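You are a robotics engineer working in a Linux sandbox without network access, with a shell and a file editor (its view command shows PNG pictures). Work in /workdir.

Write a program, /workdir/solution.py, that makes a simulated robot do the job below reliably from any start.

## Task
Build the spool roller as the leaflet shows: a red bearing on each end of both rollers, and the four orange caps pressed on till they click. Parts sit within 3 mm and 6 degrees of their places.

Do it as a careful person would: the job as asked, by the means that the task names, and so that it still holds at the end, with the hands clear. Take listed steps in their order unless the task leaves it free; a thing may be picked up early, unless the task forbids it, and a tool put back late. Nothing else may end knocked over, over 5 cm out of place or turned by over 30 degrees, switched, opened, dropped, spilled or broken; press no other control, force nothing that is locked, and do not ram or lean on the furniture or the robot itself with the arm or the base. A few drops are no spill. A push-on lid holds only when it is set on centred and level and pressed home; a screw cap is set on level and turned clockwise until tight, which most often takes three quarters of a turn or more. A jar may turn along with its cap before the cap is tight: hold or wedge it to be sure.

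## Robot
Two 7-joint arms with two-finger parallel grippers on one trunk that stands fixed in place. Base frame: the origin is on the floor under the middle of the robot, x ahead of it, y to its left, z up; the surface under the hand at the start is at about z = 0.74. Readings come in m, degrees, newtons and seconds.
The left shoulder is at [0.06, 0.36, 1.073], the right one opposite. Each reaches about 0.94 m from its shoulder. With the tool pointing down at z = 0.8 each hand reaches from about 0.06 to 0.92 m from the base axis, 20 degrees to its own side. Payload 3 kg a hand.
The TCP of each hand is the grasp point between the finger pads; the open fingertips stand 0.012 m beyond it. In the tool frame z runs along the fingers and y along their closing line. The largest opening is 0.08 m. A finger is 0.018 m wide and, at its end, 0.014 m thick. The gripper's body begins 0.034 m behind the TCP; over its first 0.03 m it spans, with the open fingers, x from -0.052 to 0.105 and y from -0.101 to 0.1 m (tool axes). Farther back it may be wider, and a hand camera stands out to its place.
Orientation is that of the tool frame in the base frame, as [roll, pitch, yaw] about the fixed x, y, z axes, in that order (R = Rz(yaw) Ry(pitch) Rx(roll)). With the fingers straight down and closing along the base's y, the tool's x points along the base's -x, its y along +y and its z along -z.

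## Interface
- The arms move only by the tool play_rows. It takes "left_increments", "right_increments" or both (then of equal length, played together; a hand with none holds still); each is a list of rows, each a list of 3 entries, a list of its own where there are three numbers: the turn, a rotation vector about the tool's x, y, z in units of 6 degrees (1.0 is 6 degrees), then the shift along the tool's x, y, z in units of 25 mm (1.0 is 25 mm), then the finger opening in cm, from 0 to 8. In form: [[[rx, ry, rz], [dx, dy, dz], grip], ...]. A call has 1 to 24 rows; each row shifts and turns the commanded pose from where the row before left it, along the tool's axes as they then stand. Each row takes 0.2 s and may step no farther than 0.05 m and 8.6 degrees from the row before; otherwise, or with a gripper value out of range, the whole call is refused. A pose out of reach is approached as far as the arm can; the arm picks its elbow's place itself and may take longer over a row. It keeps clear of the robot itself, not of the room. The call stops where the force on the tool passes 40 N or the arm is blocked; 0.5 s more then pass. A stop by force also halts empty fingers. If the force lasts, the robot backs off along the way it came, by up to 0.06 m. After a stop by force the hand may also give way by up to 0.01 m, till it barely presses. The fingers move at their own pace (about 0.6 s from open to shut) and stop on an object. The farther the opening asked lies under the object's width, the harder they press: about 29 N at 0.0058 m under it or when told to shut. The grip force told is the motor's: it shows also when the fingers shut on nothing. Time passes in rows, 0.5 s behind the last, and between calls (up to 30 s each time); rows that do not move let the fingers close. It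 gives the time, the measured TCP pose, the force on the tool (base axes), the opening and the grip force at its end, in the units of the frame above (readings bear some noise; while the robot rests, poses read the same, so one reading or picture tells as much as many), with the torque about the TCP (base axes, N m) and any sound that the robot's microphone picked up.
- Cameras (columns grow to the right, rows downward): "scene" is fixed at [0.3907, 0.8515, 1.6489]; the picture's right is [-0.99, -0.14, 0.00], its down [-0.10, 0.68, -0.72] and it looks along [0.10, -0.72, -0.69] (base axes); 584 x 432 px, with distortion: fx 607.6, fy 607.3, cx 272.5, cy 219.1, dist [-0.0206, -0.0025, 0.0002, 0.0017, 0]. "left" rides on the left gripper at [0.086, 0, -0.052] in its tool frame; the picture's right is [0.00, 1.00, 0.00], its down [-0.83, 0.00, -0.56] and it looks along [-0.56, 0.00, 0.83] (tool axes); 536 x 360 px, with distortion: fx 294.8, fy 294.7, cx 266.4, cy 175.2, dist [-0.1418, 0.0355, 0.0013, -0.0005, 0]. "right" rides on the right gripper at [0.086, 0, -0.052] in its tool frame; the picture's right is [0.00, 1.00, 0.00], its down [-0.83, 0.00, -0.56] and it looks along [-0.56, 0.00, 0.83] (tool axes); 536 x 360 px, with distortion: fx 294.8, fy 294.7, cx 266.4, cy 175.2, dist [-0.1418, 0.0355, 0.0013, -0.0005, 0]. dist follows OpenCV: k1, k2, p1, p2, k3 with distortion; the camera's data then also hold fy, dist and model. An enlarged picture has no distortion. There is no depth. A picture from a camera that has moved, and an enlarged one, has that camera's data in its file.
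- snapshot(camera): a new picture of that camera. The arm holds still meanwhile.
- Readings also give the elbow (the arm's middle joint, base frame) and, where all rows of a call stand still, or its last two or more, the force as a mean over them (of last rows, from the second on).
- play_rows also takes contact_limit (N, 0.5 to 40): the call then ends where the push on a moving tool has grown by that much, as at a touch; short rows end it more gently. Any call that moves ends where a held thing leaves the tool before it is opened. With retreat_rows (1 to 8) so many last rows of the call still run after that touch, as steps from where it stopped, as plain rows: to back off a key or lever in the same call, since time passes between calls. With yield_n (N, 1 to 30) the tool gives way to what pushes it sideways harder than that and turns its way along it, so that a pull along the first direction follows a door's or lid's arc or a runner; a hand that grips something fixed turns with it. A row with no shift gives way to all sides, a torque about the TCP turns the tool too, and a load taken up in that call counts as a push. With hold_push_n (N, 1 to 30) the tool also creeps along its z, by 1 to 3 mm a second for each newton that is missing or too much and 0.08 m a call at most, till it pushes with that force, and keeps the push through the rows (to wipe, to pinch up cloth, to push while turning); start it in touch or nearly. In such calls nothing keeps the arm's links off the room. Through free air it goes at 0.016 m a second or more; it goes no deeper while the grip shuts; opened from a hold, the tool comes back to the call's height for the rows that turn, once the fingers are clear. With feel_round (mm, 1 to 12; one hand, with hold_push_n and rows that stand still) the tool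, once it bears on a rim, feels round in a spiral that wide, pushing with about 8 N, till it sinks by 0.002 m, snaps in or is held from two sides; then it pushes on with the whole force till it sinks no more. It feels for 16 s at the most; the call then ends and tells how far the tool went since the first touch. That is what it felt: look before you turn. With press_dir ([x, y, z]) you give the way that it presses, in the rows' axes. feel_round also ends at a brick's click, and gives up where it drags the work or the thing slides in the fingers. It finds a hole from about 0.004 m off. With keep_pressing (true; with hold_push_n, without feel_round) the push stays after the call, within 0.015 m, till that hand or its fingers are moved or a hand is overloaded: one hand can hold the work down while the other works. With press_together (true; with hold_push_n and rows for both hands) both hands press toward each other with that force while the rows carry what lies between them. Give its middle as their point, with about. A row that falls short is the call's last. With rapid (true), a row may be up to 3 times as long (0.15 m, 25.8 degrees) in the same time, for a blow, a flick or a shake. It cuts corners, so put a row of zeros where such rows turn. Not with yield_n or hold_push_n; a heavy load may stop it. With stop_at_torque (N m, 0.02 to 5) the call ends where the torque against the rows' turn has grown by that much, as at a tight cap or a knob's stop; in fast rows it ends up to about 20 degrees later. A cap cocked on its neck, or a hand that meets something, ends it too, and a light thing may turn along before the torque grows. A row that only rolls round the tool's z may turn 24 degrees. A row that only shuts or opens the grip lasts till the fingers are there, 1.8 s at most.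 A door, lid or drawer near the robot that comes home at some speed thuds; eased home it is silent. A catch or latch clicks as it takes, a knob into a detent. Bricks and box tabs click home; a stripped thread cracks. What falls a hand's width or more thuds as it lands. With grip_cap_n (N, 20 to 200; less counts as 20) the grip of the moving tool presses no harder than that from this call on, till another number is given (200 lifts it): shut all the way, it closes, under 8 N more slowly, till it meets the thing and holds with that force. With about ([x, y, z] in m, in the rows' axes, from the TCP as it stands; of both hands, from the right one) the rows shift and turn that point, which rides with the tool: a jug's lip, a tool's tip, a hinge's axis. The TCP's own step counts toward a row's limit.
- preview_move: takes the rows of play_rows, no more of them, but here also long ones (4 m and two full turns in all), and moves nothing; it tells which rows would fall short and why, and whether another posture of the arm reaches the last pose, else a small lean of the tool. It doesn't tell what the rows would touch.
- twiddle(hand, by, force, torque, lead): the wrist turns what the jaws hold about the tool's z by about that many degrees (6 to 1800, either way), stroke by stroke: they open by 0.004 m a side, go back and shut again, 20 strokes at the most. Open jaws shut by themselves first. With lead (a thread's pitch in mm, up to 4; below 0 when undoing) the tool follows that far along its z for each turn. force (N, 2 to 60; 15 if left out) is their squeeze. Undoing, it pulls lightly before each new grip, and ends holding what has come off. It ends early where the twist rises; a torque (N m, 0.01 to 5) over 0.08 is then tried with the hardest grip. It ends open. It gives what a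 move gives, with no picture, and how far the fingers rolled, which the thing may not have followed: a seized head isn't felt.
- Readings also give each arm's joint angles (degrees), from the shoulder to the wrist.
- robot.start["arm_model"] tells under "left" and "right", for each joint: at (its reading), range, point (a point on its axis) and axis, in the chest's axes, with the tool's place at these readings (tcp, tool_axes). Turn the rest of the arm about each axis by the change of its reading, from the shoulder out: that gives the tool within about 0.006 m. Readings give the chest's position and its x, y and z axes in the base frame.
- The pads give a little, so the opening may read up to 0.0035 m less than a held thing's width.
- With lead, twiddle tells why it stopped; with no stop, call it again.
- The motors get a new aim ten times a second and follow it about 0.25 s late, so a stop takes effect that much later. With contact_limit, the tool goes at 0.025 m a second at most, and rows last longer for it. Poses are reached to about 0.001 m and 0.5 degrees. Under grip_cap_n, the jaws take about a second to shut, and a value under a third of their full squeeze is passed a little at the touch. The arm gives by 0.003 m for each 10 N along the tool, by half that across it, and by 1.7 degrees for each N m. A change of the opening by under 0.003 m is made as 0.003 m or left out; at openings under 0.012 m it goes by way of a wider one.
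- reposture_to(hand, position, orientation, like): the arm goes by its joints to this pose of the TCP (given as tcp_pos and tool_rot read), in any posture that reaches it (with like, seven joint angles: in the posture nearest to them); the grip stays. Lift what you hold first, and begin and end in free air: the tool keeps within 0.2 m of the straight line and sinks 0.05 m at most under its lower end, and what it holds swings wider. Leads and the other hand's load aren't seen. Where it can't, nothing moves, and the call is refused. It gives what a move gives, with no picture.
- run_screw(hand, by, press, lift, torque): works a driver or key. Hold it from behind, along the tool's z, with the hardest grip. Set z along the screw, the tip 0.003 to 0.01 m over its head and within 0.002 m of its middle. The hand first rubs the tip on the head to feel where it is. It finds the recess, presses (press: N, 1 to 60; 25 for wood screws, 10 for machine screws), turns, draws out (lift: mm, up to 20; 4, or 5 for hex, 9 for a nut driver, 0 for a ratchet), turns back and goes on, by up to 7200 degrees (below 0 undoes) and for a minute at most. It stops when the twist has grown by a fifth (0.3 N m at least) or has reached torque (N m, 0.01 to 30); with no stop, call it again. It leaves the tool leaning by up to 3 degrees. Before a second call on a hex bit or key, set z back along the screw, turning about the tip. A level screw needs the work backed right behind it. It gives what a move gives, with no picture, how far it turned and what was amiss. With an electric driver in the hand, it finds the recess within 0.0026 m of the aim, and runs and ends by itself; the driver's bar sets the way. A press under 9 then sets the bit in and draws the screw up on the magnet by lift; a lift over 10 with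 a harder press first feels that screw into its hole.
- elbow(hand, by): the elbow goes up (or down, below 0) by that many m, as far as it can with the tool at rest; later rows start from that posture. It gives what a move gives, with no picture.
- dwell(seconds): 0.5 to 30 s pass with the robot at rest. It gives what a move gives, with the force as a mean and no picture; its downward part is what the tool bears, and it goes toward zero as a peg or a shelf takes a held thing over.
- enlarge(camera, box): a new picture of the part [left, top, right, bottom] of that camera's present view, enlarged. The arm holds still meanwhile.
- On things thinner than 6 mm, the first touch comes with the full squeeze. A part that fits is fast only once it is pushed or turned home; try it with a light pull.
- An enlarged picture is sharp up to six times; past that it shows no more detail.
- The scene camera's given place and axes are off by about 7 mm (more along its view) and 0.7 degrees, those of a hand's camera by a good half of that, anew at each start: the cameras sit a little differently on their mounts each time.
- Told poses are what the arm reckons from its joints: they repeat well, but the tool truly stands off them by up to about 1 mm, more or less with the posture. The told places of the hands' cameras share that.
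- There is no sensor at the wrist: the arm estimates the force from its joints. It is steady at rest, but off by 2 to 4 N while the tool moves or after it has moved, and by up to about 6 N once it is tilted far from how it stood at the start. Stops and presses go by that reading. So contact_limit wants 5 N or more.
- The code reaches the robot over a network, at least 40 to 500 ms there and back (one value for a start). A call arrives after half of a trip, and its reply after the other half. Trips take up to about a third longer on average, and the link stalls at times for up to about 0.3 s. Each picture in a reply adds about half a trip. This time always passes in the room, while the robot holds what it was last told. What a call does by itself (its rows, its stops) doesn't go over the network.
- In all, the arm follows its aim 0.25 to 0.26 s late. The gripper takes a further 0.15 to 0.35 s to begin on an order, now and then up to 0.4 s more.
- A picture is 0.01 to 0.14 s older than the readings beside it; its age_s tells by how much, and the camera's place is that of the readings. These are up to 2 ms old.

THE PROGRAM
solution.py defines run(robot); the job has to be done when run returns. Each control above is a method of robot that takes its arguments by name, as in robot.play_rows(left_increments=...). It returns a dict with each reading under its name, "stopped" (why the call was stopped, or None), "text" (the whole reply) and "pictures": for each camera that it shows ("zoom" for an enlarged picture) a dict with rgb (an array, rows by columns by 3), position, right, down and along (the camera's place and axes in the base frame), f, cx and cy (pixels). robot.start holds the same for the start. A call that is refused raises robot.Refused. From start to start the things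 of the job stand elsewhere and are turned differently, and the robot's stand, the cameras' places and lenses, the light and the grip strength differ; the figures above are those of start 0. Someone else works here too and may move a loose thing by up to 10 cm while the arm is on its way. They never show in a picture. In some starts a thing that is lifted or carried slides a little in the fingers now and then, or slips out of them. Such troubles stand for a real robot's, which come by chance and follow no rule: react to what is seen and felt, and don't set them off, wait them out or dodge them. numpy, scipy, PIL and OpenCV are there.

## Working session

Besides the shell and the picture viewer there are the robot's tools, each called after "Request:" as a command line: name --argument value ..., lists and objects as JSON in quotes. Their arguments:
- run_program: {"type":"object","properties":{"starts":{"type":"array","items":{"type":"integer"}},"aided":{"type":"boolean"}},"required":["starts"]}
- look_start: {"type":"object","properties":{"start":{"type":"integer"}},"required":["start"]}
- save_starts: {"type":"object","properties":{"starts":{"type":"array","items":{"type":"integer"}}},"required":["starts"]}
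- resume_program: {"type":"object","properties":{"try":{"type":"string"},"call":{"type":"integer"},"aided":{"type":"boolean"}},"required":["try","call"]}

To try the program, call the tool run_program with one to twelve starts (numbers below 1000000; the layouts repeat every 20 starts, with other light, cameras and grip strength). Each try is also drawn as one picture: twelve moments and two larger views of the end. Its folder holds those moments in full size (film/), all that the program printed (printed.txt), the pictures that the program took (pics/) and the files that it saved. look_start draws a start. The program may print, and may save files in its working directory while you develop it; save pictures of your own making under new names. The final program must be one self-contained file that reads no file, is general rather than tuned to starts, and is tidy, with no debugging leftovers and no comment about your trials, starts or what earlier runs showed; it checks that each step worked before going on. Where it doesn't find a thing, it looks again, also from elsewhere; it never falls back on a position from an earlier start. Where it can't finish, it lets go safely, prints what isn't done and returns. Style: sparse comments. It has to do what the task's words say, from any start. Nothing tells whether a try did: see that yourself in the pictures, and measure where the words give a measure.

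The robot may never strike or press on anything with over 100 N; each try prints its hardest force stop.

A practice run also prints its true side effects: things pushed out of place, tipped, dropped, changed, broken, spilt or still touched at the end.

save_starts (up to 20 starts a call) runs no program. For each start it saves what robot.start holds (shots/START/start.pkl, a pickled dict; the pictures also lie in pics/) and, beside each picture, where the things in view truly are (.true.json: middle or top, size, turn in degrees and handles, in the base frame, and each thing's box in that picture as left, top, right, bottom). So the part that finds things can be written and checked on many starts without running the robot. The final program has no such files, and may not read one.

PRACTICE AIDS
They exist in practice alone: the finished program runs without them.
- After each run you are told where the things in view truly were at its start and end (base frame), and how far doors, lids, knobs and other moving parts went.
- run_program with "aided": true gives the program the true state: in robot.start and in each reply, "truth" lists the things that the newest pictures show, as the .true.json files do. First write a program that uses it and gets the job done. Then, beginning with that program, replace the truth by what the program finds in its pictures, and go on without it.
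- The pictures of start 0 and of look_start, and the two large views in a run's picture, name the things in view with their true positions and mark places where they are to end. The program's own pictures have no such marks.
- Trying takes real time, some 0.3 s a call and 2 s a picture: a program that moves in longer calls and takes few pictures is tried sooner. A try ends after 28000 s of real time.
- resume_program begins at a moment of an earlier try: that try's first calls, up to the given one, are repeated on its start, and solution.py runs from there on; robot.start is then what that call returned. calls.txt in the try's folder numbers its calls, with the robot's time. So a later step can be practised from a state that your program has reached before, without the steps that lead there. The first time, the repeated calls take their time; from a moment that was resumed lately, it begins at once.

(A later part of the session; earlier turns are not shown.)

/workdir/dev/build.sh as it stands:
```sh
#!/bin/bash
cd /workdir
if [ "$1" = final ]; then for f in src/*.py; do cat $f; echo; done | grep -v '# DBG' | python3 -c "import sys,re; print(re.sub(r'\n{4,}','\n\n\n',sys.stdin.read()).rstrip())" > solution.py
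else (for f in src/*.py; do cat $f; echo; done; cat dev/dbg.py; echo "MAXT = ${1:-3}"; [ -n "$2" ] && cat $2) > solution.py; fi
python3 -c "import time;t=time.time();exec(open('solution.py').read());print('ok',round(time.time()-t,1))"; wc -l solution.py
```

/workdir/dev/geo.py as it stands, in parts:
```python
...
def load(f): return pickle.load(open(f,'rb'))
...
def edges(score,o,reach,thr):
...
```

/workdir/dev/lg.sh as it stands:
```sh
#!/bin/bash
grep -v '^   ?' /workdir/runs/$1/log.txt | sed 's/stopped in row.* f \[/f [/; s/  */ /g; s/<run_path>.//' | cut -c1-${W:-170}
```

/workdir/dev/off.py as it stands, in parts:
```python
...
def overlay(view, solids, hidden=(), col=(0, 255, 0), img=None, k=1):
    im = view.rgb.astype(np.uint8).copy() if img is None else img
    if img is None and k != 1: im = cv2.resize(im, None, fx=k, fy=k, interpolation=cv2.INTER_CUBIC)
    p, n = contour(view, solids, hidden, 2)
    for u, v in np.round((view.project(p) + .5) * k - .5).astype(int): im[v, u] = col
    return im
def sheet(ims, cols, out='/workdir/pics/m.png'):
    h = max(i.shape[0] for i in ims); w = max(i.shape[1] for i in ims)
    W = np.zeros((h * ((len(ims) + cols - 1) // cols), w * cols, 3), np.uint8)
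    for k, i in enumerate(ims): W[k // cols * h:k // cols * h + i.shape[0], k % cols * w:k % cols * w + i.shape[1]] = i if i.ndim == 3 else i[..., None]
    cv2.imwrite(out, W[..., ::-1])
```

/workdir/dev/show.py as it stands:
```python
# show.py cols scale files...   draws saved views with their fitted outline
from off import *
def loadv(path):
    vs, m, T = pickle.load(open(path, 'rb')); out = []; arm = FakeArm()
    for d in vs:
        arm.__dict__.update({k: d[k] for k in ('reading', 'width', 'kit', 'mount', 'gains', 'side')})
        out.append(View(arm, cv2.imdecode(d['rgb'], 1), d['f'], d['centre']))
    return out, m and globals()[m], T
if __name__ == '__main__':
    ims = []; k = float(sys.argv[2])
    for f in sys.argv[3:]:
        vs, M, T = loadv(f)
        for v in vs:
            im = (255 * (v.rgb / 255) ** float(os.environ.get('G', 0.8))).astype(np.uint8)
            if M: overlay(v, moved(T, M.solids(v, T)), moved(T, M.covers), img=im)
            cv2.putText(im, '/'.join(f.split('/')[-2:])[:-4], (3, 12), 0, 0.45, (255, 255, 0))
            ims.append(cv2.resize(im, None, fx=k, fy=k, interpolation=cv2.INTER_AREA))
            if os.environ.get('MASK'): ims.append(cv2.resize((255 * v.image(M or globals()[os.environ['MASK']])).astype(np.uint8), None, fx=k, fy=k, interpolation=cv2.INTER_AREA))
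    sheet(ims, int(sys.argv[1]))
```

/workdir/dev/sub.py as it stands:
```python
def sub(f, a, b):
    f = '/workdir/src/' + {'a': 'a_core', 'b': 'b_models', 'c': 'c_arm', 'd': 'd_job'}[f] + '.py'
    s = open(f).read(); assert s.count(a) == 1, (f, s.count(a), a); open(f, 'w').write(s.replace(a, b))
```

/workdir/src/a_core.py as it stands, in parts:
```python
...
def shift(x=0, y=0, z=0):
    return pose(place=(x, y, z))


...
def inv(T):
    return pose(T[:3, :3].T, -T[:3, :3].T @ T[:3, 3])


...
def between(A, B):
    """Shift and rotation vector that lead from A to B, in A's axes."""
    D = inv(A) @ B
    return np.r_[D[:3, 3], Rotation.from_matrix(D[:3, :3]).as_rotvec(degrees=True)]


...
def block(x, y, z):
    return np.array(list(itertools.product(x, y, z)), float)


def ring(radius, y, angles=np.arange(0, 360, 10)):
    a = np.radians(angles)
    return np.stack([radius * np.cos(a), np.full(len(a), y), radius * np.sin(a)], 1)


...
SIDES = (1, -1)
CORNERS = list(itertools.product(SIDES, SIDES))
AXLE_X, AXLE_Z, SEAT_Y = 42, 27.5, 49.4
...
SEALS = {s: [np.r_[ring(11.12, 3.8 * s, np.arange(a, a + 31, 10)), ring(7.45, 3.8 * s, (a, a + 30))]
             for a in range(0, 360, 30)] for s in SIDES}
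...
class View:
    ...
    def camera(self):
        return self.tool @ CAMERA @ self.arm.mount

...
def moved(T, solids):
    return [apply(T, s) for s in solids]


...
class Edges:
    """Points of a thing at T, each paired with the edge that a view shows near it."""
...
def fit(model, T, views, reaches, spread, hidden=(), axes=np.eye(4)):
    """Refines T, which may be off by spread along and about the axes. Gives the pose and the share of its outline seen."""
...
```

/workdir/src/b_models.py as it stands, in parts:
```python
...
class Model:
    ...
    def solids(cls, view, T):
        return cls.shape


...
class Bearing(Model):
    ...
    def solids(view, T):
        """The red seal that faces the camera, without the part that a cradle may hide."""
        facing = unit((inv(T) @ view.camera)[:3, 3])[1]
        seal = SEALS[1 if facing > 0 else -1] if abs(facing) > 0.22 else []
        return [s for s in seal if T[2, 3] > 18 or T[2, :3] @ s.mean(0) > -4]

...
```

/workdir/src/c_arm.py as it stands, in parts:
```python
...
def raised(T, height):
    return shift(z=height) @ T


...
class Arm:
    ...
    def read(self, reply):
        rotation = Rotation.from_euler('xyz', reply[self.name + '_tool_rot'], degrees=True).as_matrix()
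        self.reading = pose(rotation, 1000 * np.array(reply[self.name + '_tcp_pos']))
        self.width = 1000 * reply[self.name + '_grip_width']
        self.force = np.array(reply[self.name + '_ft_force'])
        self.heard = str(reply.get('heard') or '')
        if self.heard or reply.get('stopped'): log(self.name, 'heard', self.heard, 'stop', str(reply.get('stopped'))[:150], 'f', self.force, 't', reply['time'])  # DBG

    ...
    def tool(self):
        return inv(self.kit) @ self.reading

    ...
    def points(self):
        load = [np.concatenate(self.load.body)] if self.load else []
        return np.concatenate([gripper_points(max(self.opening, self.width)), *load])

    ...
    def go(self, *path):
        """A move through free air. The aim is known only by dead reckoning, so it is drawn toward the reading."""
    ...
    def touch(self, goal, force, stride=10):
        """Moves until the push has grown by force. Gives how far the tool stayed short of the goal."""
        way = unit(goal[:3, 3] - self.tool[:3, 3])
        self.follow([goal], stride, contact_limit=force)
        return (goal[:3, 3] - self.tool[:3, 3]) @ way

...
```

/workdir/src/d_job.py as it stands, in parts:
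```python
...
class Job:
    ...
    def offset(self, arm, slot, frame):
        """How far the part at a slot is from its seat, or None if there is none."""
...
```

```bash
cd /workdir && W=150 dev/lg.sh 015_start18 | grep -vE 'at grasp| frame|stop f|truth|grip' | tail -n +3
```

```text
left sees roller [ 79.89 205.41 18.89] tilt 89.0 [-0.5 0.7 -0.3]
left sees bearing [ 5.27 230.42 12.91] tilt 89.0 [-0.1 0.6 -0.3]
left sees bearing [ 5.06 150.45 12.94] tilt 89.0 [-0.2 0.7 -0.3]
left sees cap [-147.65 254.3 0.4 ] tilt 90.0 [-0. 0.4 0.2]
left sees cap [ 30.02 105.35 6.3 ] tilt 0.0 [-0.2 0.6 0.1]
right cal 1.0 [-6.92 -0.71 -2.87 -0.05 0.41 -0.33] [480.66 -79.65 752.3 ]
right sees roller [ 80.18 -204.61 17.9 ] tilt 90.0 [ 0.8 0.7 -0.8]
right sees bearing [ 5.16 -230.12 12.91] tilt 90.0 [0.8 0.2 0.2]
right sees bearing [ 5.1 -150.48 12.94] tilt 90.0 [ 0.8 -0.1 0.2]
right sees cap [ -38.93 -269. 6.3 ] tilt 0.0 [0.7 0.4 0.6]
right sees cap [ -70.08 -148.78 11.53] tilt 80.0 [ 0.6 1.6 -0.2]
plan right roller [ 80.18 -204.61 17.9 ] cost 1.8 1.0 lean 12 twist 15
right recheck [-0.15 0.86 -0.01 1.8 0.66 -0.19] 0.91 0.49
right in hand [-0.07 -0.22 -0.37 -0.05 -1.04 0.24] 0.86
right roller short -0.79 [ 0.03 0.06 0.79 -0.1 0.02 -0.01]
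right offset roller [-0.56 1.69 -1.43 0.4 0. 0.14] 0.89
=== filled roller 1 0
plan left roller [ 79.89 205.41 18.89] cost 2.3 1.0 lean 12 twist -15
left recheck [ 0.45 -0.35 0.01 0.71 -0.09 -0.05] 0.94 0.84
left in hand [ 0.15 0.08 0.01 0.17 -0.46 0.19] 0.94
left roller short -0.31 [-0.26 0.33 0.31 -0.1 0.16 0.1 ]
left offset roller [ 0.01 -2.01 -1.38 -0.38 -0. 0.21] 0.89
=== filled roller -1 0
plan left bearing [ 5.06 150.45 12.94] cost 0.1 0.0 lean 1 twist -16
left recheck [ 0.29 -1.21 0.02 -2.74 1.92 0.72] 0.9 0.86
left in hand [-1.33 -0. 0.79 0.09 3.26 -0.06] 1.0
left bearing short 0.1 [ 0.36 -0.15 -0.32 0.1 0.15 -0.11]
left slide short 0.16
left push 6.36 [41.82 61.25 34.71] [-0.1 0.8 1.9]
left offset bearing [ 0.64 -1.94 0.12 -0.49 0. -0.21] 0.98
=== filled bearing 1 1
plan left bearing [ 5.27 230.42 12.91] cost 0.1 0.0 lean 1 twist -15
left recheck [ 0.23 -0.94 0.01 -2.14 -0.02 0.09] 0.92 0.86
left in hand [-1.11 0.34 0.81 0.09 2.31 0.08] 1.0
left bearing short 0.37 [-0.27 0.26 -0.56 0.01 0.06 0.16]
left slide short 0.56
left push 6.9 [-40.98 61.22 35.51] [-0.3 3.1 2.3]
left offset bearing [-0.23 -1.01 0.1 -0.83 -0. 0.19] 1.0
=== filled bearing -1 1
plan right bearing [ 5.1 -150.48 12.94] cost 0.5 0.0 lean 0 twist 16
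right recheck [-0.27 0.32 -0.03 1.8 -1.2 -1.28] 0.91 0.87
right in hand [-1.43 -0.08 1.93 -0.08 2.55 0.05] 1.0
right bearing short -0.2 [ 0.67 -0.22 -0.02 0.1 0.1 -0.01]
right slide short 0.77
right push 5.99 [ 42.14 -61.75 35.2 ] [ 1. -2. 0.4]
right offset bearing [ 0.04 2.07 0.01 1.3 -0. 0.18] 0.99
=== filled bearing 1 -1
plan right bearing [ 5.16 -230.12 12.91] cost 0.0 0.0 lean 0 twist 15
right recheck [-0.16 -0.17 -0.02 1.59 -0.97 -0.22] 0.92 0.86
right in hand [-1.77 0.13 1.69 -0.04 2.81 0.06] 1.0
right bearing short -0.55 [ 0.28 -0. 0.34 -0.01 -0.02 0.11]
right slide short 0.58
right push 6.92 [-41.96 -61.65 35.2 ] [ 1.8 -2.5 -2. ]
right offset bearing [-0.67 1.27 0.01 1.3 -0.01 -0.24] 0.99
=== filled bearing -1 -1
plan right cap [ -70.08 -148.78 11.53] cost 0.7 0.0 lean 10 twist 15
right recheck [ -0.05 -2.17 0.22 -10.75 -0.48 -0.34] 0.98 0.92
right in hand [0.27 0.01 0.49 0.05 1.01 0.02] 0.88
right cap short 5.19 [-0.32 0.06 -5.19 -0.05 0.11 0.06] [ 2.6 -1.8 -1.1]
right cap short 5.51 [ 0.78 -0.54 -5.51 -0.05 0.01 0.06] [0.7 1.1 0.8]
right cap short 1.13 [-1.04 0.05 -1.07 0.14 0.01 -0.54] [-0.7 1.6 10.3]
right press 21.19 [ 0.1 -2. 3.2] True
right offset cap [-0.32 0.23 -0.91 -0.91 0.12 0.66] 0.98
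=== filled cap 1 -1
plan right cap [ -38.93 -269. 6.3 ] cost 1.0 1.0 lean 0 twist -6
right recheck [-0.37 -0.06 -0.81 0.5 -0.17 -0.21] 0.96 0.91
right in hand [ 0.8 0.27 0.06 0.24 -0.29 0.06] 0.96
left in hand [-0.04 0.27 -0.18 -0.22 0.41 -0.16] 0.75
TROUBLE Trouble: the left arm was stopped on its way
left lay down [-50. 195.04 9.16] lean 51.8
left sees cap [-147.55 253.66 0.4 ] tilt 90.0 [ 0.1 -0.3 0.2]
left sees cap [-49.85 183.13 6.3 ] tilt 0.0 [-0.2 0.3 0.1]
left sees cap [ 30.56 104.47 6.3 ] tilt 0.0 [ 0.3 -0.3 0.1]
plan left cap [-49.85 183.13 6.3 ] cost 1.5 1.0 lean 0 twist -15
left recheck [ 0.27 0.1 0.18 0.88 -0.02 -0.03] 1.0 0.96
 preview right hand would fall short: row 9, 10 (row 9: the arm would meet the other arm; short by 0.005 m and 0.0 degrees; another posture of the arm
 preview right hand would fall short: row 9, 10 (row 9: the arm would meet the other arm; short by 0.006 m and 1.0 degrees; another posture of the arm
left in hand [ 0.63 0.32 -1.19 -0.23 -0.09 -0.57] 0.98
right in hand [0.52 0.18 0.58 0.32 0.44 0.17] 0.97
right cap short 5.02 [-0.12 -0.25 -5.02 -0.15 -0.08 -0.01] [ 1.3 -0.4 0. ]
right cap short 6.02 [ 0.08 0.46 -6.02 -0.15 -0.08 -0.01] [ 1.8 -0.6 -0.2]
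right cap short 6.02 [-0.02 -0.14 -6.02 0.25 0.12 -0.01] [-0.2 1.1 -0.8]
right in hand [ 0.12 0.04 -0.15 -0.08 0.44 -0.01] 0.98
right cap short 1.15 [-0.01 -0.14 -1.15 -0.23 0.07 -0.07] [ 0. -0.3 1.9]
right press 21.33 [0.9 0.3 3.4] True
right offset cap [-0.21 0.77 -0.87 -1.18 0.11 0.19] 0.97
=== filled cap -1 -1
plan left cap [ 30.56 104.47 6.3 ] cost 1.5 1.0 lean 0 twist -15
left recheck [-0.34 0.03 -0.11 0.56 0.6 0.3 ] 1.0 0.97
 preview right hand would fall short: row 8, 9, 10 (row 8: the arm would meet the other arm; short by 0.012 m and 1.0 degrees; no clear posture reache
 preview right hand would fall short: row 8, 9, 10 (row 8: the arm would meet the other arm; short by 0.013 m and 1.0 degrees; no clear posture reache
left in hand [ 1.07 -0.12 -0.84 -0.32 -0.1 -0.09] 0.97
right in hand [ 0.52 -0.75 0.4 0.5 0.24 0.14] 1.0
right cap short 5.2 [-0.2 0.04 -5.2 0.08 0.24 0.07] [ 1.1 -0.7 -0.3]
right cap short 5.74 [ 1.5 -0.34 -5.71 -0.12 -0.46 0.16] [-1.9 -1.4 2.3]
right cap short 1.54 [-1.29 -0.09 -1.5 -0.02 0.14 -0.34] [ 1.2 -0.1 -0.7]
right press 21.59 [-0.5 -0.5 0.3] True
right offset cap [ 0.26 -0.21 0.63 -2.42 0.15 0.11] 0.76
=== filled cap 1 1
plan left cap [-147.55 253.66 0.4 ] cost 12.3 10.25 lean 0 twist 6
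left recheck [-0.09 0.27 0. 0.12 1.09 0.15] 0.93 0.97
left sees cap [-148.62 253.81 0.4 ] tilt 90.0 [-1. -0.1 0.2]
plan left cap [-148.62 253.81 0.4 ] cost 11.8 10.25 lean 0 twist 7
left recheck [-0.03 0.6 0. 0.14 0.93 0.95] 0.92 0.97
left sees cap [-147.93 253.42 0.4 ] tilt 90.0 [-0.3 -0.5 0.2]
plan left cap [-147.93 253.42 0.4 ] cost 11.8 10.25 lean 0 twist 6
left recheck [-0.52 0.4 0. 0.22 1.08 0.22] 0.92 0.98
left sees cap [-147.79 252.84 0.4 ] tilt 90.0 [-0.2 -0.1 0.2]
plan left cap [-147.79 252.84 0.4 ] cost 11.8 10.25 lean 0 twist 6
left recheck [-0.56 0.28 -0. 0.17 0.92 0.3 ] 0.92 0.98
left sees cap [-147.55 252.88 0.4 ] tilt 90.0 [-0.9 -0. 0.2]
plan left cap [-147.55 252.88 0.4 ] cost 11.8 10.25 lean 0 twist 6
left recheck [-0.56 0.82 -0. 0.17 0.73 0.02] 0.93 0.98
left sees cap [-146.53 252.31 0.4 ] tilt 90.0 [ 0.1 -0.6 0.2]
plan left cap [-146.53 252.31 0.4 ] cost 17.8 10.25 lean 0 twist 6
left recheck [-0.7 0.53 -0. 0.06 0.77 0.26] 0.93 0.98
left sees cap [-146.15 252.37 0.4 ] tilt 90.0 [ 0.5 -0.5 0.2]
plan left cap [-146.15 252.37 0.4 ] cost 18.5 10.25 lean 0 twist -84
left recheck [-0.34 -0.52 -0.07 -0.2 0.26 0.31] 0.99 0.94
left sees cap [-147.06 251.85 0.4 ] tilt 90.0 [-0.4 -1.1 0.2]
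plan left cap [-147.06 251.85 0.4 ] cost 13.8 10.62 lean 15 twist -84
left recheck [-0.08 -0.29 -0.01 -0.67 0.18 0.43] 0.94 0.8
left sees cap [-146.98 251.81 0.4 ] tilt 90.0 [-0.4 -0.1 0.2]
plan left cap [-146.98 251.81 0.4 ] cost 12.5 10.25 lean 0 twist -85
left recheck [ 0. -0.09 -0.08 -0.1 0.32 0.36] 0.99 0.96
left sees cap [-145.98 251.01 0.4 ] tilt 90.0 [-0.4 0.1 0.2]
plan left cap [-145.98 251.01 0.4 ] cost 18.5 10.25 lean 0 twist -85
left recheck [-0.26 -0.46 -0.06 -0.17 0.32 0.22] 0.99 0.94
left sees cap [-145.91 250.17 0.4 ] tilt 90.0 [-0.3 -0.7 0.2]
plan left cap [-145.91 250.17 0.4 ] cost 19.8 10.62 lean 15 twist -84
left recheck [ 0.4 0.14 -0.01 -0.52 0.14 0.62] 0.9 0.78
left sees cap [-145.49 249.96 0.4 ] tilt 90.0 [0.1 0. 0.2]
TROUBLE Trouble: no cap can be grasped
left sees cap [-145.57 250.2 0.4 ] tilt 90.0 [0.1 0.3 0.2]
plan left cap [-145.57 250.2 0.4 ] cost 20.3 10.62 lean 15 twist -85
left recheck [-0.06 -0.33 -0.05 -0.74 0.17 0.28] 0.91 0.77
left sees cap [-145.21 249.73 0.4 ] tilt 90.0 [ 0.4 -0.2 0.2]
TROUBLE Trouble: no cap can be grasped
```

View /workdir/runs/015_start18/film.png

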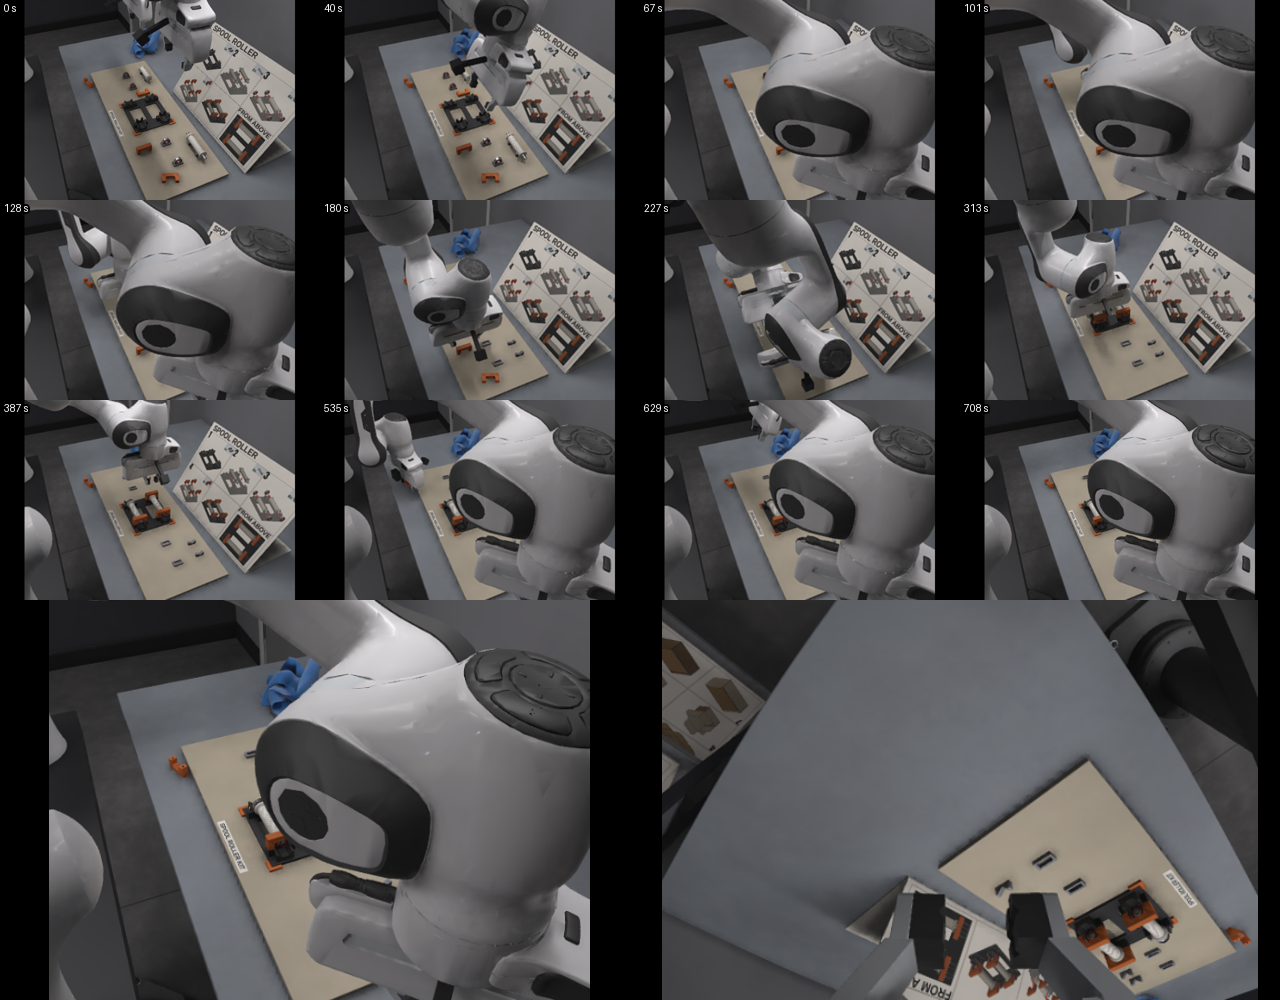

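```bash
cd /workdir && grep -n -B8 -A2 'was stopped on its way' runs/015_start18/log.txt | cut -c1-260; grep -m2 -B1 'right cap short' runs/015_start18/log.txt | cut -c1-260;  awk '$2>195 && $2<215' runs/015_start18/calls.txt
```

```text
115-   truth [ 0.8 -0.5  0.6]
116-right at grasp [ 0.33  0.05 -0.5   0.2  -0.1   0.19]
117-right grip cap w 47.6 for 48
118-right in hand [ 0.8   0.27  0.06  0.24 -0.29  0.06] 0.96
119-left grip cap w 47.3 for 48
120-left frame [-0.42  0.36 -0.04  0.01] 1.0
121-left in hand [-0.04  0.27 -0.18 -0.22  0.41 -0.16] 0.75
122-left heard  stop stopped in row 3 (left hand): the force on the tool passed its limit at 40 N (the readings are from after the stop); the commanded pose is now the mea f [ 1.  -0.5  2.4] t 241.8
123:TROUBLE <run_path>.Trouble: the left arm was stopped on its way
124-left lay down [-50.   195.04   9.16] lean 51.8
125-   ? cap [-141.87  259.95   10.  ] 989 0.91 [-147.6   253.71    7.61]
right heard  stop stopped in row 5 (right hand): the force on the tool changed by as much as was asked; the commanded pose now lies on the row's line, as far along as t f [ 2.6 -1.8 -1.1] t 192.1
right cap short 5.19 [-0.32  0.06 -5.19 -0.05  0.11  0.06] [ 2.6 -1.8 -1.1]
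right heard  stop stopped in row 5 (right hand): the force on the tool changed by as much as was asked; the commanded pose now lies on the row's line, as far along as t f [0.7 1.1 0.8] t 196.1
right cap short 5.51 [ 0.78 -0.54 -5.51 -0.05  0.01  0.06] [0.7 1.1 0.8]
155 196.1 s play_rows
156 197.3 s play_rows
157 198.5 s play_rows
158 200.1 s play_rows
159 201.7 s play_rows
160 203.1 s play_rows
161 204.3 s play_rows
162 206.5 s play_rows
163 207.7 s play_rows
164 208.9 s play_rows
165 209.0 s enlarge
166 209.7 s preview_move
167 212.4 s play_rows
168 212.5 s enlarge
169 213.9 s play_rows
```

```bash
cd /workdir && R=runs/015_start18; ls $R | tr '\n' ' ' | cut -c1-900; awk '$2>186 && $2<193 || $2>228 && $2<246' $R/calls.txt;  python3 dev/show.py 3 1 $R/v029* $R/v030* $R/v031* $R/v033* $R/v034* $R/v035*
```

```text
calls.txt film film.png log.txt pics printed.txt solution.py v001_spot.pkl v002_survey.pkl v003_survey.pkl v004_recheck.pkl v005_frame.pkl v006_hand.pkl v007_offset.pkl v008_recheck.pkl v009_frame.pkl v010_hand.pkl v011_offset.pkl v012_recheck.pkl v013_frame.pkl v014_hand.pkl v015_offset.pkl v016_recheck.pkl v017_frame.pkl v018_hand.pkl v019_offset.pkl v020_recheck.pkl v021_frame.pkl v022_hand.pkl v023_offset.pkl v024_recheck.pkl v025_frame.pkl v026_hand.pkl v027_offset.pkl v028_recheck.pkl v029_frame.pkl v030_hand.pkl v031_offset.pkl v032_recheck.pkl v033_hand.pkl v034_frame.pkl v035_hand.pkl v036_survey.pkl v037_survey.pkl v038_recheck.pkl v039_hand.pkl v040_frame.pkl v041_hand.pkl v042_frame.pkl v043_hand.pkl v044_offset.pkl v045_recheck.pkl v046_hand.pkl v047_frame.pkl v048_hand.pkl v049_offset.pkl v050_recheck.pkl v051_survey.pkl v052_recheck.pkl v053_survey.pkl v054_recheck.pkl v05
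147 186.7 s play_rows
148 188.8 s play_rows
149 188.9 s enlarge
150 189.1 s enlarge
151 190.4 s play_rows
152 192.1 s play_rows
178 228.6 s play_rows
179 229.9 s play_rows
180 231.7 s play_rows
181 232.9 s play_rows
182 234.5 s play_rows
183 237.4 s play_rows
184 240.3 s play_rows
185 240.4 s enlarge
186 240.6 s enlarge
187 241.8 s play_rows
188 242.5 s preview_move
189 245.3 s play_rows
```

View /workdir/pics/m.png

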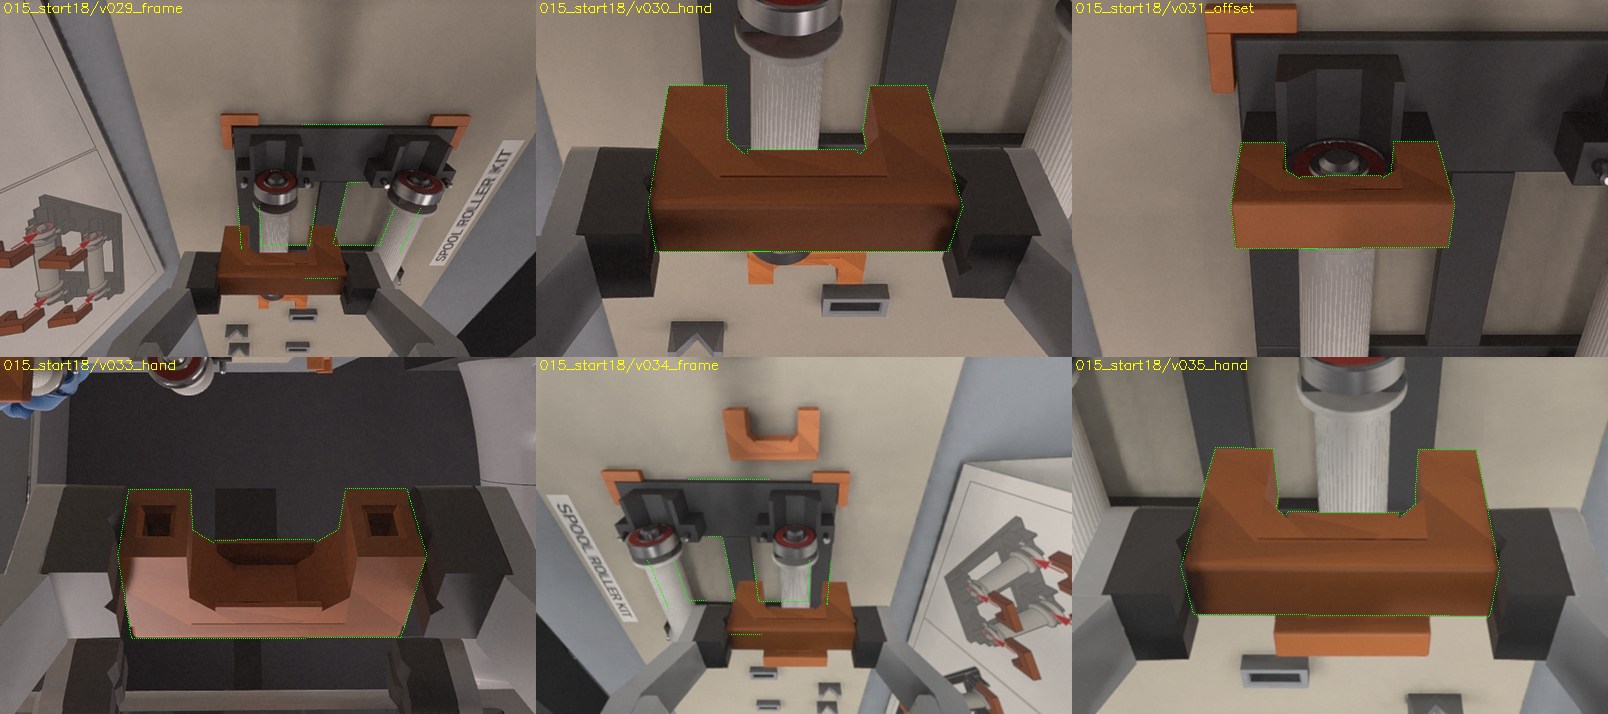

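```bash
cd /workdir && cat > dev/x1.py <<'EOF'

def run(robot):
    robot.start['pictures'] = {'right': None}
    arm = Arm(robot, 'right', -1); arm.opening = 0
    arm.aim = arm.reading
    top = arm.tool.copy()
    goal = raised(top, -10)
    def back():
        arm.go(raised(arm.tool, top[2,3]-arm.tool[2,3]))
    n = 0
    for x, y in ((0, 0), (0, -0.6), (0, 0.6), (0.6, 0), (-0.6, 0), (0, -1.2), (0, 1.2), (0, 0)):
        g = shift(x, y) @ goal
        arm.go(raised(g, 10))
        s = arm.touch(raised(g, -1), 7, 3) - 1
        print(x, y, (arm.tool[:3, 3] - goal[:3, 3]).round(2), between(goal, arm.tool)[3:], arm.force)
        if n == 0: robot.enlarge(camera='right', box=[170, 190, 370, 325])
        n += 1
        back()
    for x, y in ((0, 0), (0, 1.5), (-1.5, -1.5)):
        g = shift(x, y) @ goal
        arm.go(raised(g, 8))
        r = robot.play_rows(right_increments=[[[0,0,0],[0,0,0],0]]*2, hold_push_n=8, feel_round=2.5)
        arm.read(r); arm.aim = arm.reading
        print('feel', x, y, (arm.tool[:3, 3] - goal[:3, 3]).round(2), between(goal, arm.tool)[3:], arm.force, r['time'], r['stopped'], [l for l in r['text'].splitlines() if not l.startswith(('left', 'right', 'time', 'chest'))])
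        if (arm.tool[2, 3] - goal[2, 3]) < 0.7: break
        back()
EOF
dev/build.sh 1 dev/x1.py
```

```text
ok 0.4
1310 solution.py
```

Request:
resume_program --try "015_start18" --call 151

```text
start 18: the program ran to its end; ended at 245 s after 34 calls; force stops 0; side effects: roller cap2 is still touched; picture: runs/016_start18/film.png
truly, at the start (base frame, m): white roller middle [0.56, 0.125, 0.771], turned -180.0 degrees; white roller middle [0.56, -0.285, 0.771], turned -180.0 degrees; red ball bearing middle [0.485, 0.07, 0.765], turned 179.0 degrees; red ball bearing middle [0.485, 0.15, 0.765], turned 179.0 degrees; red ball bearing middle [0.485, -0.23, 0.765], turned 179.0 degrees; red ball bearing middle [0.485, -0.31, 0.765], turned 179.0 degrees; orange bearing cap middle [0.51, 0.025, 0.758], turned -88.0 degrees; orange bearing cap middle [0.332, 0.174, 0.752], turned -159.0 degrees; orange bearing cap middle [0.41, -0.23, 0.764], turned -90.0 degrees; orange bearing cap middle [0.441, -0.349, 0.758], turned 67.0 degrees; black roller frame middle [0.48, -0.08, 0.769], turned -90.0 degrees; leaflet middle [0.736, -0.199, 0.873], turned -87.0 degrees; spool roller kit board middle [0.48, -0.08, 0.753], turned -90.0 degrees; blue cloth middle [0.664, 0.365, 0.763], its own corners [[0.587, 0.389, 0.741], [0.594, 0.276, 0.747], [0.741, 0.399, 0.741], [0.648, 0.427, 0.758]], 21% lying open
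truly, at the end (base frame, m): white roller middle [0.438, -0.08, 0.78], turned -180.0 degrees; white roller middle [0.522, -0.08, 0.78], turned 180.0 degrees; red ball bearing middle [0.522, -0.031, 0.78], turned -4.0 degrees; red ball bearing middle [0.438, -0.031, 0.78], turned -5.0 degrees; red ball bearing middle [0.521, -0.13, 0.78], turned -178.0 degrees; red ball bearing middle [0.438, -0.13, 0.78], turned -178.0 degrees; orange bearing cap middle [0.51, 0.025, 0.758], turned -89.0 degrees; orange bearing cap middle [0.332, 0.174, 0.752], turned -159.0 degrees; orange bearing cap middle [0.522, -0.13, 0.796], turned -90.0 degrees; orange bearing cap middle [0.441, -0.349, 0.758], turned 68.0 degrees; black roller frame middle [0.48, -0.08, 0.769], turned -90.0 degrees; spool roller kit board middle [0.48, -0.08, 0.753], turned -90.0 degrees; leaflet middle [0.736, -0.199, 0.873], turned -87.0 degrees; blue cloth middle [0.664, 0.365, 0.763], its own corners [[0.587, 0.389, 0.741], [0.594, 0.276, 0.747], [0.741, 0.399, 0.741], [0.648, 0.427, 0.758]], 21% lying open
0 0 [0.1 0.  5. ] [0. 0. 0.] [ 2.4  0.3 -1.6]
0 -0.6 [-0.1  0.1  1. ] [0. 0. 0.] [ 1.9 -0.9  0.4]
0 0.6 [-0.5 -0.1  1.1] [0. 0. 0.] [ 1.5 -0.7 -0.4]
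0.6 0 [0.3 0.2 5.3] [0. 0. 0.] [ 1.   0.1 -0.4]
-0.6 0 [-0.2  0.4  1.2] [0. 0. 0.] [ 2.3 -1.3  0.7]
0 -1.2 [-0.1 -0.5  5.4] [ 0.1 -0.1 -0.1] [1.9 2.5 0.7]
0 1.2 [-0.1  0.4  5.1] [0. 0. 0.] [0.6 0.3 0.8]
0 0 [-0.1  0.   1.2] [ 0.1  0.1 -0.1] [0.  0.7 3.8]
feel 0 0 [-0.7 -1.1  1.2] [ 0.6 -0.6 -0.1] [ 0.6 -0.3 -1.3] 229.4 stopped in row 2 (right hand): it sank and bears again, or is held from two sides; the commanded pose is now the measured one ['the right tool went since the first touch: [-0.0006, -0.0014, 0.0003]', 'stopped in row 2 (right hand): it sank and bears again, or is held from two sides; the commanded pose is now the measured one']
feel 0 1.5 [-0.6 -0.8  1. ] [-0.2  0.4 -0.1] [0.4 0.2 1.8] 235.5 stopped in row 2 (right hand): it sank and bears again, or is held from two sides; the commanded pose is now the measured one ['the right tool went since the first touch: [-0.001, -0.0014, -0.005]', 'stopped in row 2 (right hand): it sank and bears again, or is held from two sides; the commanded pose is now the measured one']
feel -1.5 -1.5 [-0.4 -0.5  1.1] [-0.4  0.2 -0.2] [ 1.5 -1.   0.2] 243.9 stopped in row 2 (right hand): it sank and bears again, or is held from two sides; the commanded pose is now the measured one ['the right tool went since the first touch: [0.0006, 0.0003, 0.0001]', 'stopped in row 2 (right hand): it sank and bears again, or is held from two sides; the commanded pose is now the measured one']
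```

```bash
cd /workdir && cat > dev/t11.py <<'EOF'
from show import *
ims=[]
for R,ns in (('015_start18',(15,19,23,27)),('013_start0',(17,21,25,31))):
  for n in ns:
    f=glob.glob(f'/workdir/runs/{R}/v{n:03d}*')[0]
    (v,),M,T=loadv(f)
    T2,sh=fit(M,T,[v],(1.5,1,.6),(2,8,0.1,10,0.01,10))
    print(f[-30:],T2[:3,3],T2[:3,1]*57.3,round(sh,2))
    ims.append(overlay(v,moved(T2,M.solids(v,T2)))[40:320,130:410])
sheet([cv2.resize(i,None,fx=1.5,fy=1.5) for i in ims],4)
EOF
cd dev; python3 t11.py; python3 - <<'EOF'
import json,glob
f=sorted(glob.glob('/workdir/shots/3/pics/*scene*.true.json'))[0]
for t in json.load(open(f)) if isinstance(json.load(open(f)),list) else json.load(open(f)).get('things',[]):
    if 'bearing' in t['name'] and 'red' in t['name']: print(t)
EOF
```

```text
ns/015_start18/v015_offset.pkl [42.45 47.39 27.66] [-0.01 57.3  -0.57] 0.98
ns/015_start18/v019_offset.pkl [-41.76  47.74  27.65] [-0.05 57.29 -0.95] 0.99
ns/015_start18/v023_offset.pkl [ 42.17 -48.09  27.44] [-0.24 57.28  1.44] 0.99
ns/015_start18/v027_offset.pkl [-42.25 -47.85  27.23] [-0.05 57.28  1.45] 0.98
uns/013_start0/v017_offset.pkl [42.39 47.89 27.63] [ 0.22 57.29 -1.02] 0.99
uns/013_start0/v021_offset.pkl [-41.98  47.51  27.57] [ 0.11 57.29 -0.95] 0.98
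uns/013_start0/v025_offset.pkl [ 42.01 -48.06  27.42] [-0.27 57.29  1.22] 0.99
uns/013_start0/v031_offset.pkl [-42.37 -47.96  27.49] [-0.22 57.29  1.22] 0.99
{'name': 'red ball bearing', 'centre': [0.435, 0.07, 0.765], 'size': [0.026, 0.026, 0.008], 'yaw': -179.0, 'tilt': 90, 'foot_top_z': [0.752, 0.778], 'box': [232, 183, 246, 195]}
{'name': 'red ball bearing', 'centre': [0.435, 0.15, 0.765], 'size': [0.026, 0.026, 0.008], 'yaw': -179.0, 'tilt': 90, 'foot_top_z': [0.752, 0.778], 'box': [220, 157, 233, 168]}
{'name': 'red ball bearing', 'centre': [0.435, -0.23, 0.765], 'size': [0.026, 0.026, 0.008], 'yaw': -179.0, 'tilt': 90, 'foot_top_z': [0.752, 0.778], 'box': [286, 309, 301, 322]}
{'name': 'red ball bearing', 'centre': [0.435, -0.31, 0.765], 'size': [0.026, 0.026, 0.008], 'yaw': -179.0, 'tilt': 90, 'foot_top_z': [0.752, 0.778], 'box': [304, 352, 320, 364]}
```

View /workdir/pics/m.png

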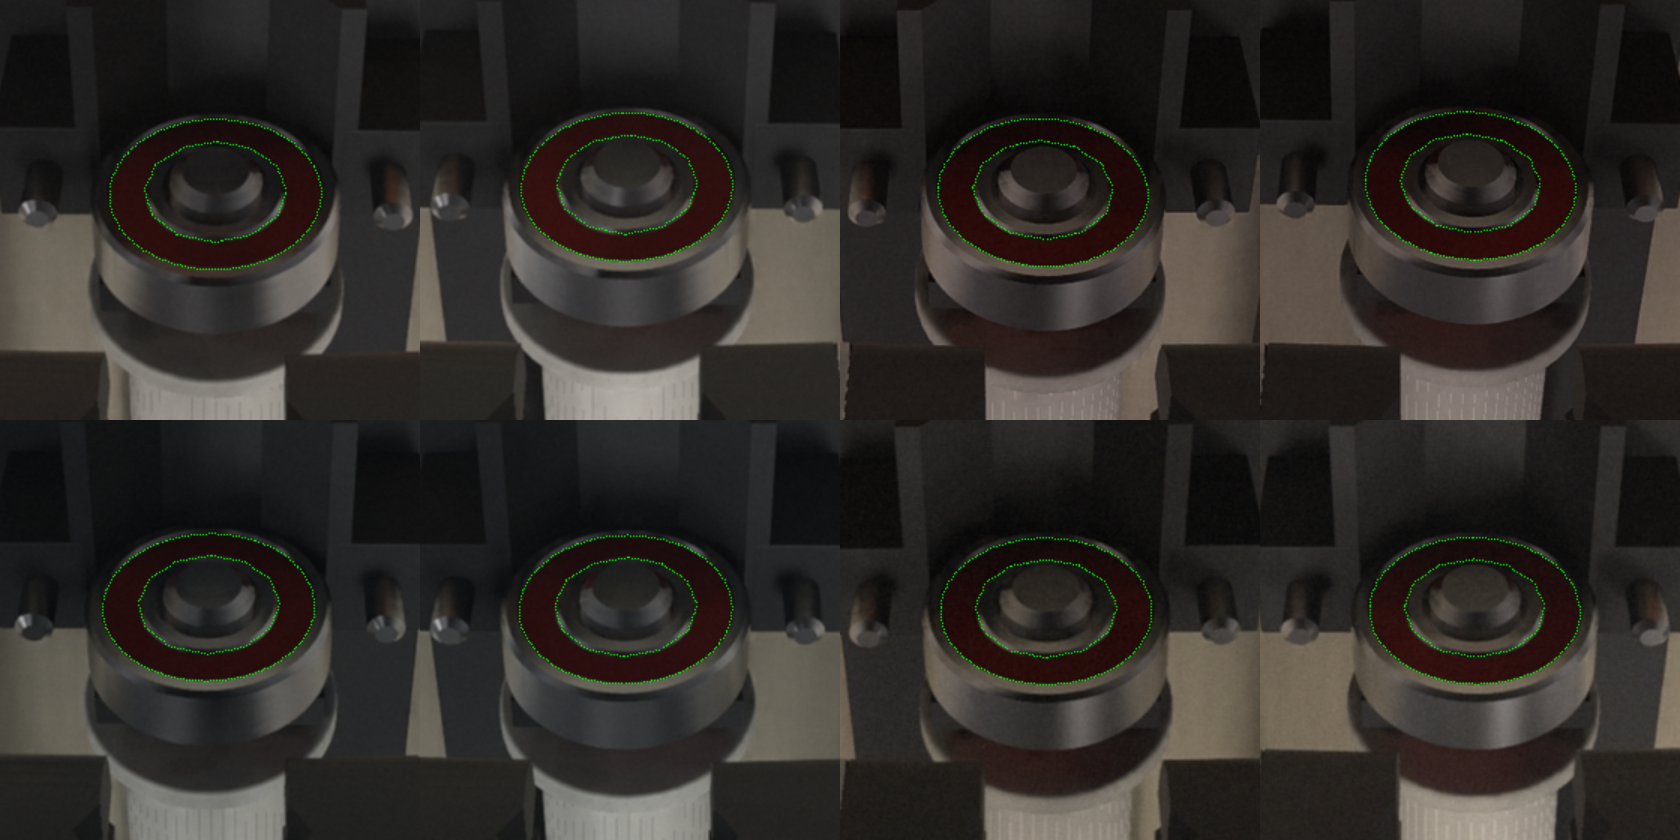

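```bash
cd /workdir && cat > dev/t9.py <<'EOF'
from show import *
D=[]
for R in ('015_start18','013_start0'):
    for f in sorted(glob.glob(f'/workdir/runs/{R}/v0[0-3]*.pkl')):
        if 'survey' in f or 'spot' in f: continue
        vs,M,T=loadv(f)
        if M is Bearing: D.append((f.split('_')[-1][:-4],vs[0],T))
for ro,ri,y in ((11.12,7.45,3.8),(11.12,7.45,2.9),(11.0,7.4,2.9),(11.2,7.5,2.9)):
    SEALS.update({s: [np.r_[ring(ro, y * s, np.arange(a, a + 31, 10)), ring(ri, y * s, (a, a + 30))] for a in range(0, 360, 30)] for s in SIDES})
    out={}
    for tag,v,T in D:
        if tag=='hand':
            T2,sh=fit(Bearing,T,[v],(1.5,1,0.6),(5,.5,5,1,12,1),(),v.tool); b=inv(v.tool)@T2; r=[b[0,3],b[2,3],57.3*b[2,1]*np.sign(b[0,1])]
        else:
            T2,sh=fit(Bearing,T,[v],(1.5,1,0.6),(4,4,4,4,2,8),()); y0=abs(T2[1,3]); r=[y0-(49.2 if y0<60 else 150 if y0<190 else 230),T2[2,3],57.3*T2[2,1]*np.sign(T2[1,1]*T2[1,3])]
        out.setdefault(tag,[]).append(r)
    print(ro,ri,y,{k:(np.mean(r,0),np.std(r,0)) for k,r in out.items()})
EOF
cd dev && python3 t9.py | sed 's/array//g'
```

```text
11.12 7.45 3.8 {'recheck': (([-0.42, 12.85, -1.87]), ([0.15, 0.32, 0.41])), 'hand': (([-5.41, 10.01, -2.5 ]), ([0.39, 0.42, 0.44])), 'offset': (([-0.58, 28.36, -1.63]), ([0.28, 0.56, 0.08]))}
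11.12 7.45 2.9 {'recheck': (([ 0.47, 12.8 , -1.88]), ([0.16, 0.32, 0.44])), 'hand': (([-4.51,  9.97, -2.51]), ([0.39, 0.42, 0.45])), 'offset': (([ 0.3 , 28.31, -1.62]), ([0.28, 0.56, 0.08]))}
11.0 7.4 2.9 {'recheck': (([ 1.26, 13.81, -1.91]), ([0.16, 0.34, 0.44])), 'hand': (([-3.69,  9.37, -2.51]), ([0.39, 0.42, 0.44])), 'offset': (([ 1.24, 29.27, -1.6 ]), ([0.28, 0.56, 0.08]))}
11.2 7.5 2.9 {'recheck': (([-0.13, 12.06, -1.9 ]), ([0.15, 0.31, 0.43])), 'hand': (([-5.13, 10.42, -2.5 ]), ([0.39, 0.42, 0.45])), 'offset': (([-0.39, 27.62, -1.65]), ([0.27, 0.56, 0.08]))}
```

```bash
cd /workdir/dev && python3 - <<'EOF'
from sub import sub
sub('a', "ring(11.12, 3.8 * s", "ring(11.08, 3.3 * s")
sub('a', "ring(7.45, 3.8 * s", "ring(7.42, 3.3 * s")
sub('a', "STOPS = (", "WALLS = [block((a * AXLE_X - w, a * AXLE_X + w), (41.5 * b, y * b), (0, z))\n         for a, b in CORNERS for w, y, z in ((12.5, 45, 34.5), (25, 59, 21))]\nSTOPS = (")
sub('a', '''def find_edges(''', '''def behind(boxes, points, eye):
    """Which of the points the boxes hide from the eye."""
    low, high = ((bound(boxes, axis=1)[:, None] - points) / (eye - points + 1e-9) for bound in (np.min, np.max))
    return (np.maximum(np.minimum(low, high).max(2), 0) < np.maximum(low, high).min(2)).any(0)


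def find_edges(''')
sub('a', '''            if len(points):
                edges.append(Edges(view, model, T, points, normals, reach))''', '''            seen = ~behind(WALLS, points, view.camera[:3, 3]) if model is Roller else np.ones(len(points), bool)
            if seen.any():
                edges.append(Edges(view, model, T, points[seen], normals[seen], reach))''')
EOF
cat > t11.py <<'EOF'
from show import *
ims=[]
for f in sorted(glob.glob('/workdir/runs/01[235]*/v0[012]*offset.pkl')):
    (v,),M,T=loadv(f)
    if M is not Roller: continue
    seat=shift(42*np.sign(T[0,3]),0,27.5)
    T2,sh=fit(M,seat,[v],(6,3,1.5,1),(2, 3, 1, 1, 0.01, 1))
    T3,sh3=fit(M,seat,[v],(3,1.5,1.5,1),(2, 3, 0.2, 1, 0.01, 1))
    print(f[-30:],T[:3,3],T2[:3,3],round(sh,2),T3[:3,3],round(sh3,2))
    ims.append(overlay(v,moved(T3,M.solids(v,T3)))[:,170:370])
sheet(ims,8)
EOF
python3 t11.py
```

```text
uns/012_start0/v020_offset.pkl [41.93  0.54 27.03] [41.98  0.62 26.68] 0.97 [42.01  0.06 27.43] 0.97
uns/012_start0/v024_offset.pkl [-41.76  -0.15  27.11] [-41.73  -0.06  27.  ] 0.92 [-41.72   0.29  27.45] 0.9
uns/013_start0/v009_offset.pkl [41.71  0.81 26.45] [41.72  0.57 26.69] 0.96 [41.74  0.02 27.43] 0.96
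uns/013_start0/v013_offset.pkl [-41.71  -1.45  26.27] [-41.68  -0.64  27.13] 0.91 [-41.68  -0.44  27.45] 0.89
uns/015_start1/v007_offset.pkl [41.75  3.97 24.85] [41.77  0.23 26.9 ] 0.97 [41.77 -0.18 27.45] 0.97
uns/015_start1/v011_offset.pkl [-41.98  -5.15  25.04] [-41.75  -1.64  27.3 ] 0.89 [-41.74  -1.55  27.46] 0.89
uns/015_start1/v020_offset.pkl [-42.32  -4.22  24.64] [-42.11  -0.65  27.  ] 0.89 [-42.07  -0.35  27.46] 0.9
uns/015_start1/v029_offset.pkl [-42.43  -5.07  24.77] [-42.1   -0.69  27.26] 0.83 [-42.09  -0.57  27.46] 0.83
ns/015_start12/v007_offset.pkl [41.96  4.87 25.09] [41.93  1.15 27.12] 0.98 [41.92  0.91 27.46] 0.98
ns/015_start18/v007_offset.pkl [41.9   1.76 25.66] [41.96  0.99 26.51] 0.98 [42.02  0.31 27.41] 0.98
ns/015_start18/v011_offset.pkl [-41.89  -2.21  26.25] [-41.87  -1.43  27.11] 0.9 [-41.86  -1.17  27.45] 0.9
uns/015_start3/v007_offset.pkl [41.41  4.12 25.1 ] [41.39  0.25 26.99] 0.96 [41.38 -0.16 27.47] 0.97
```

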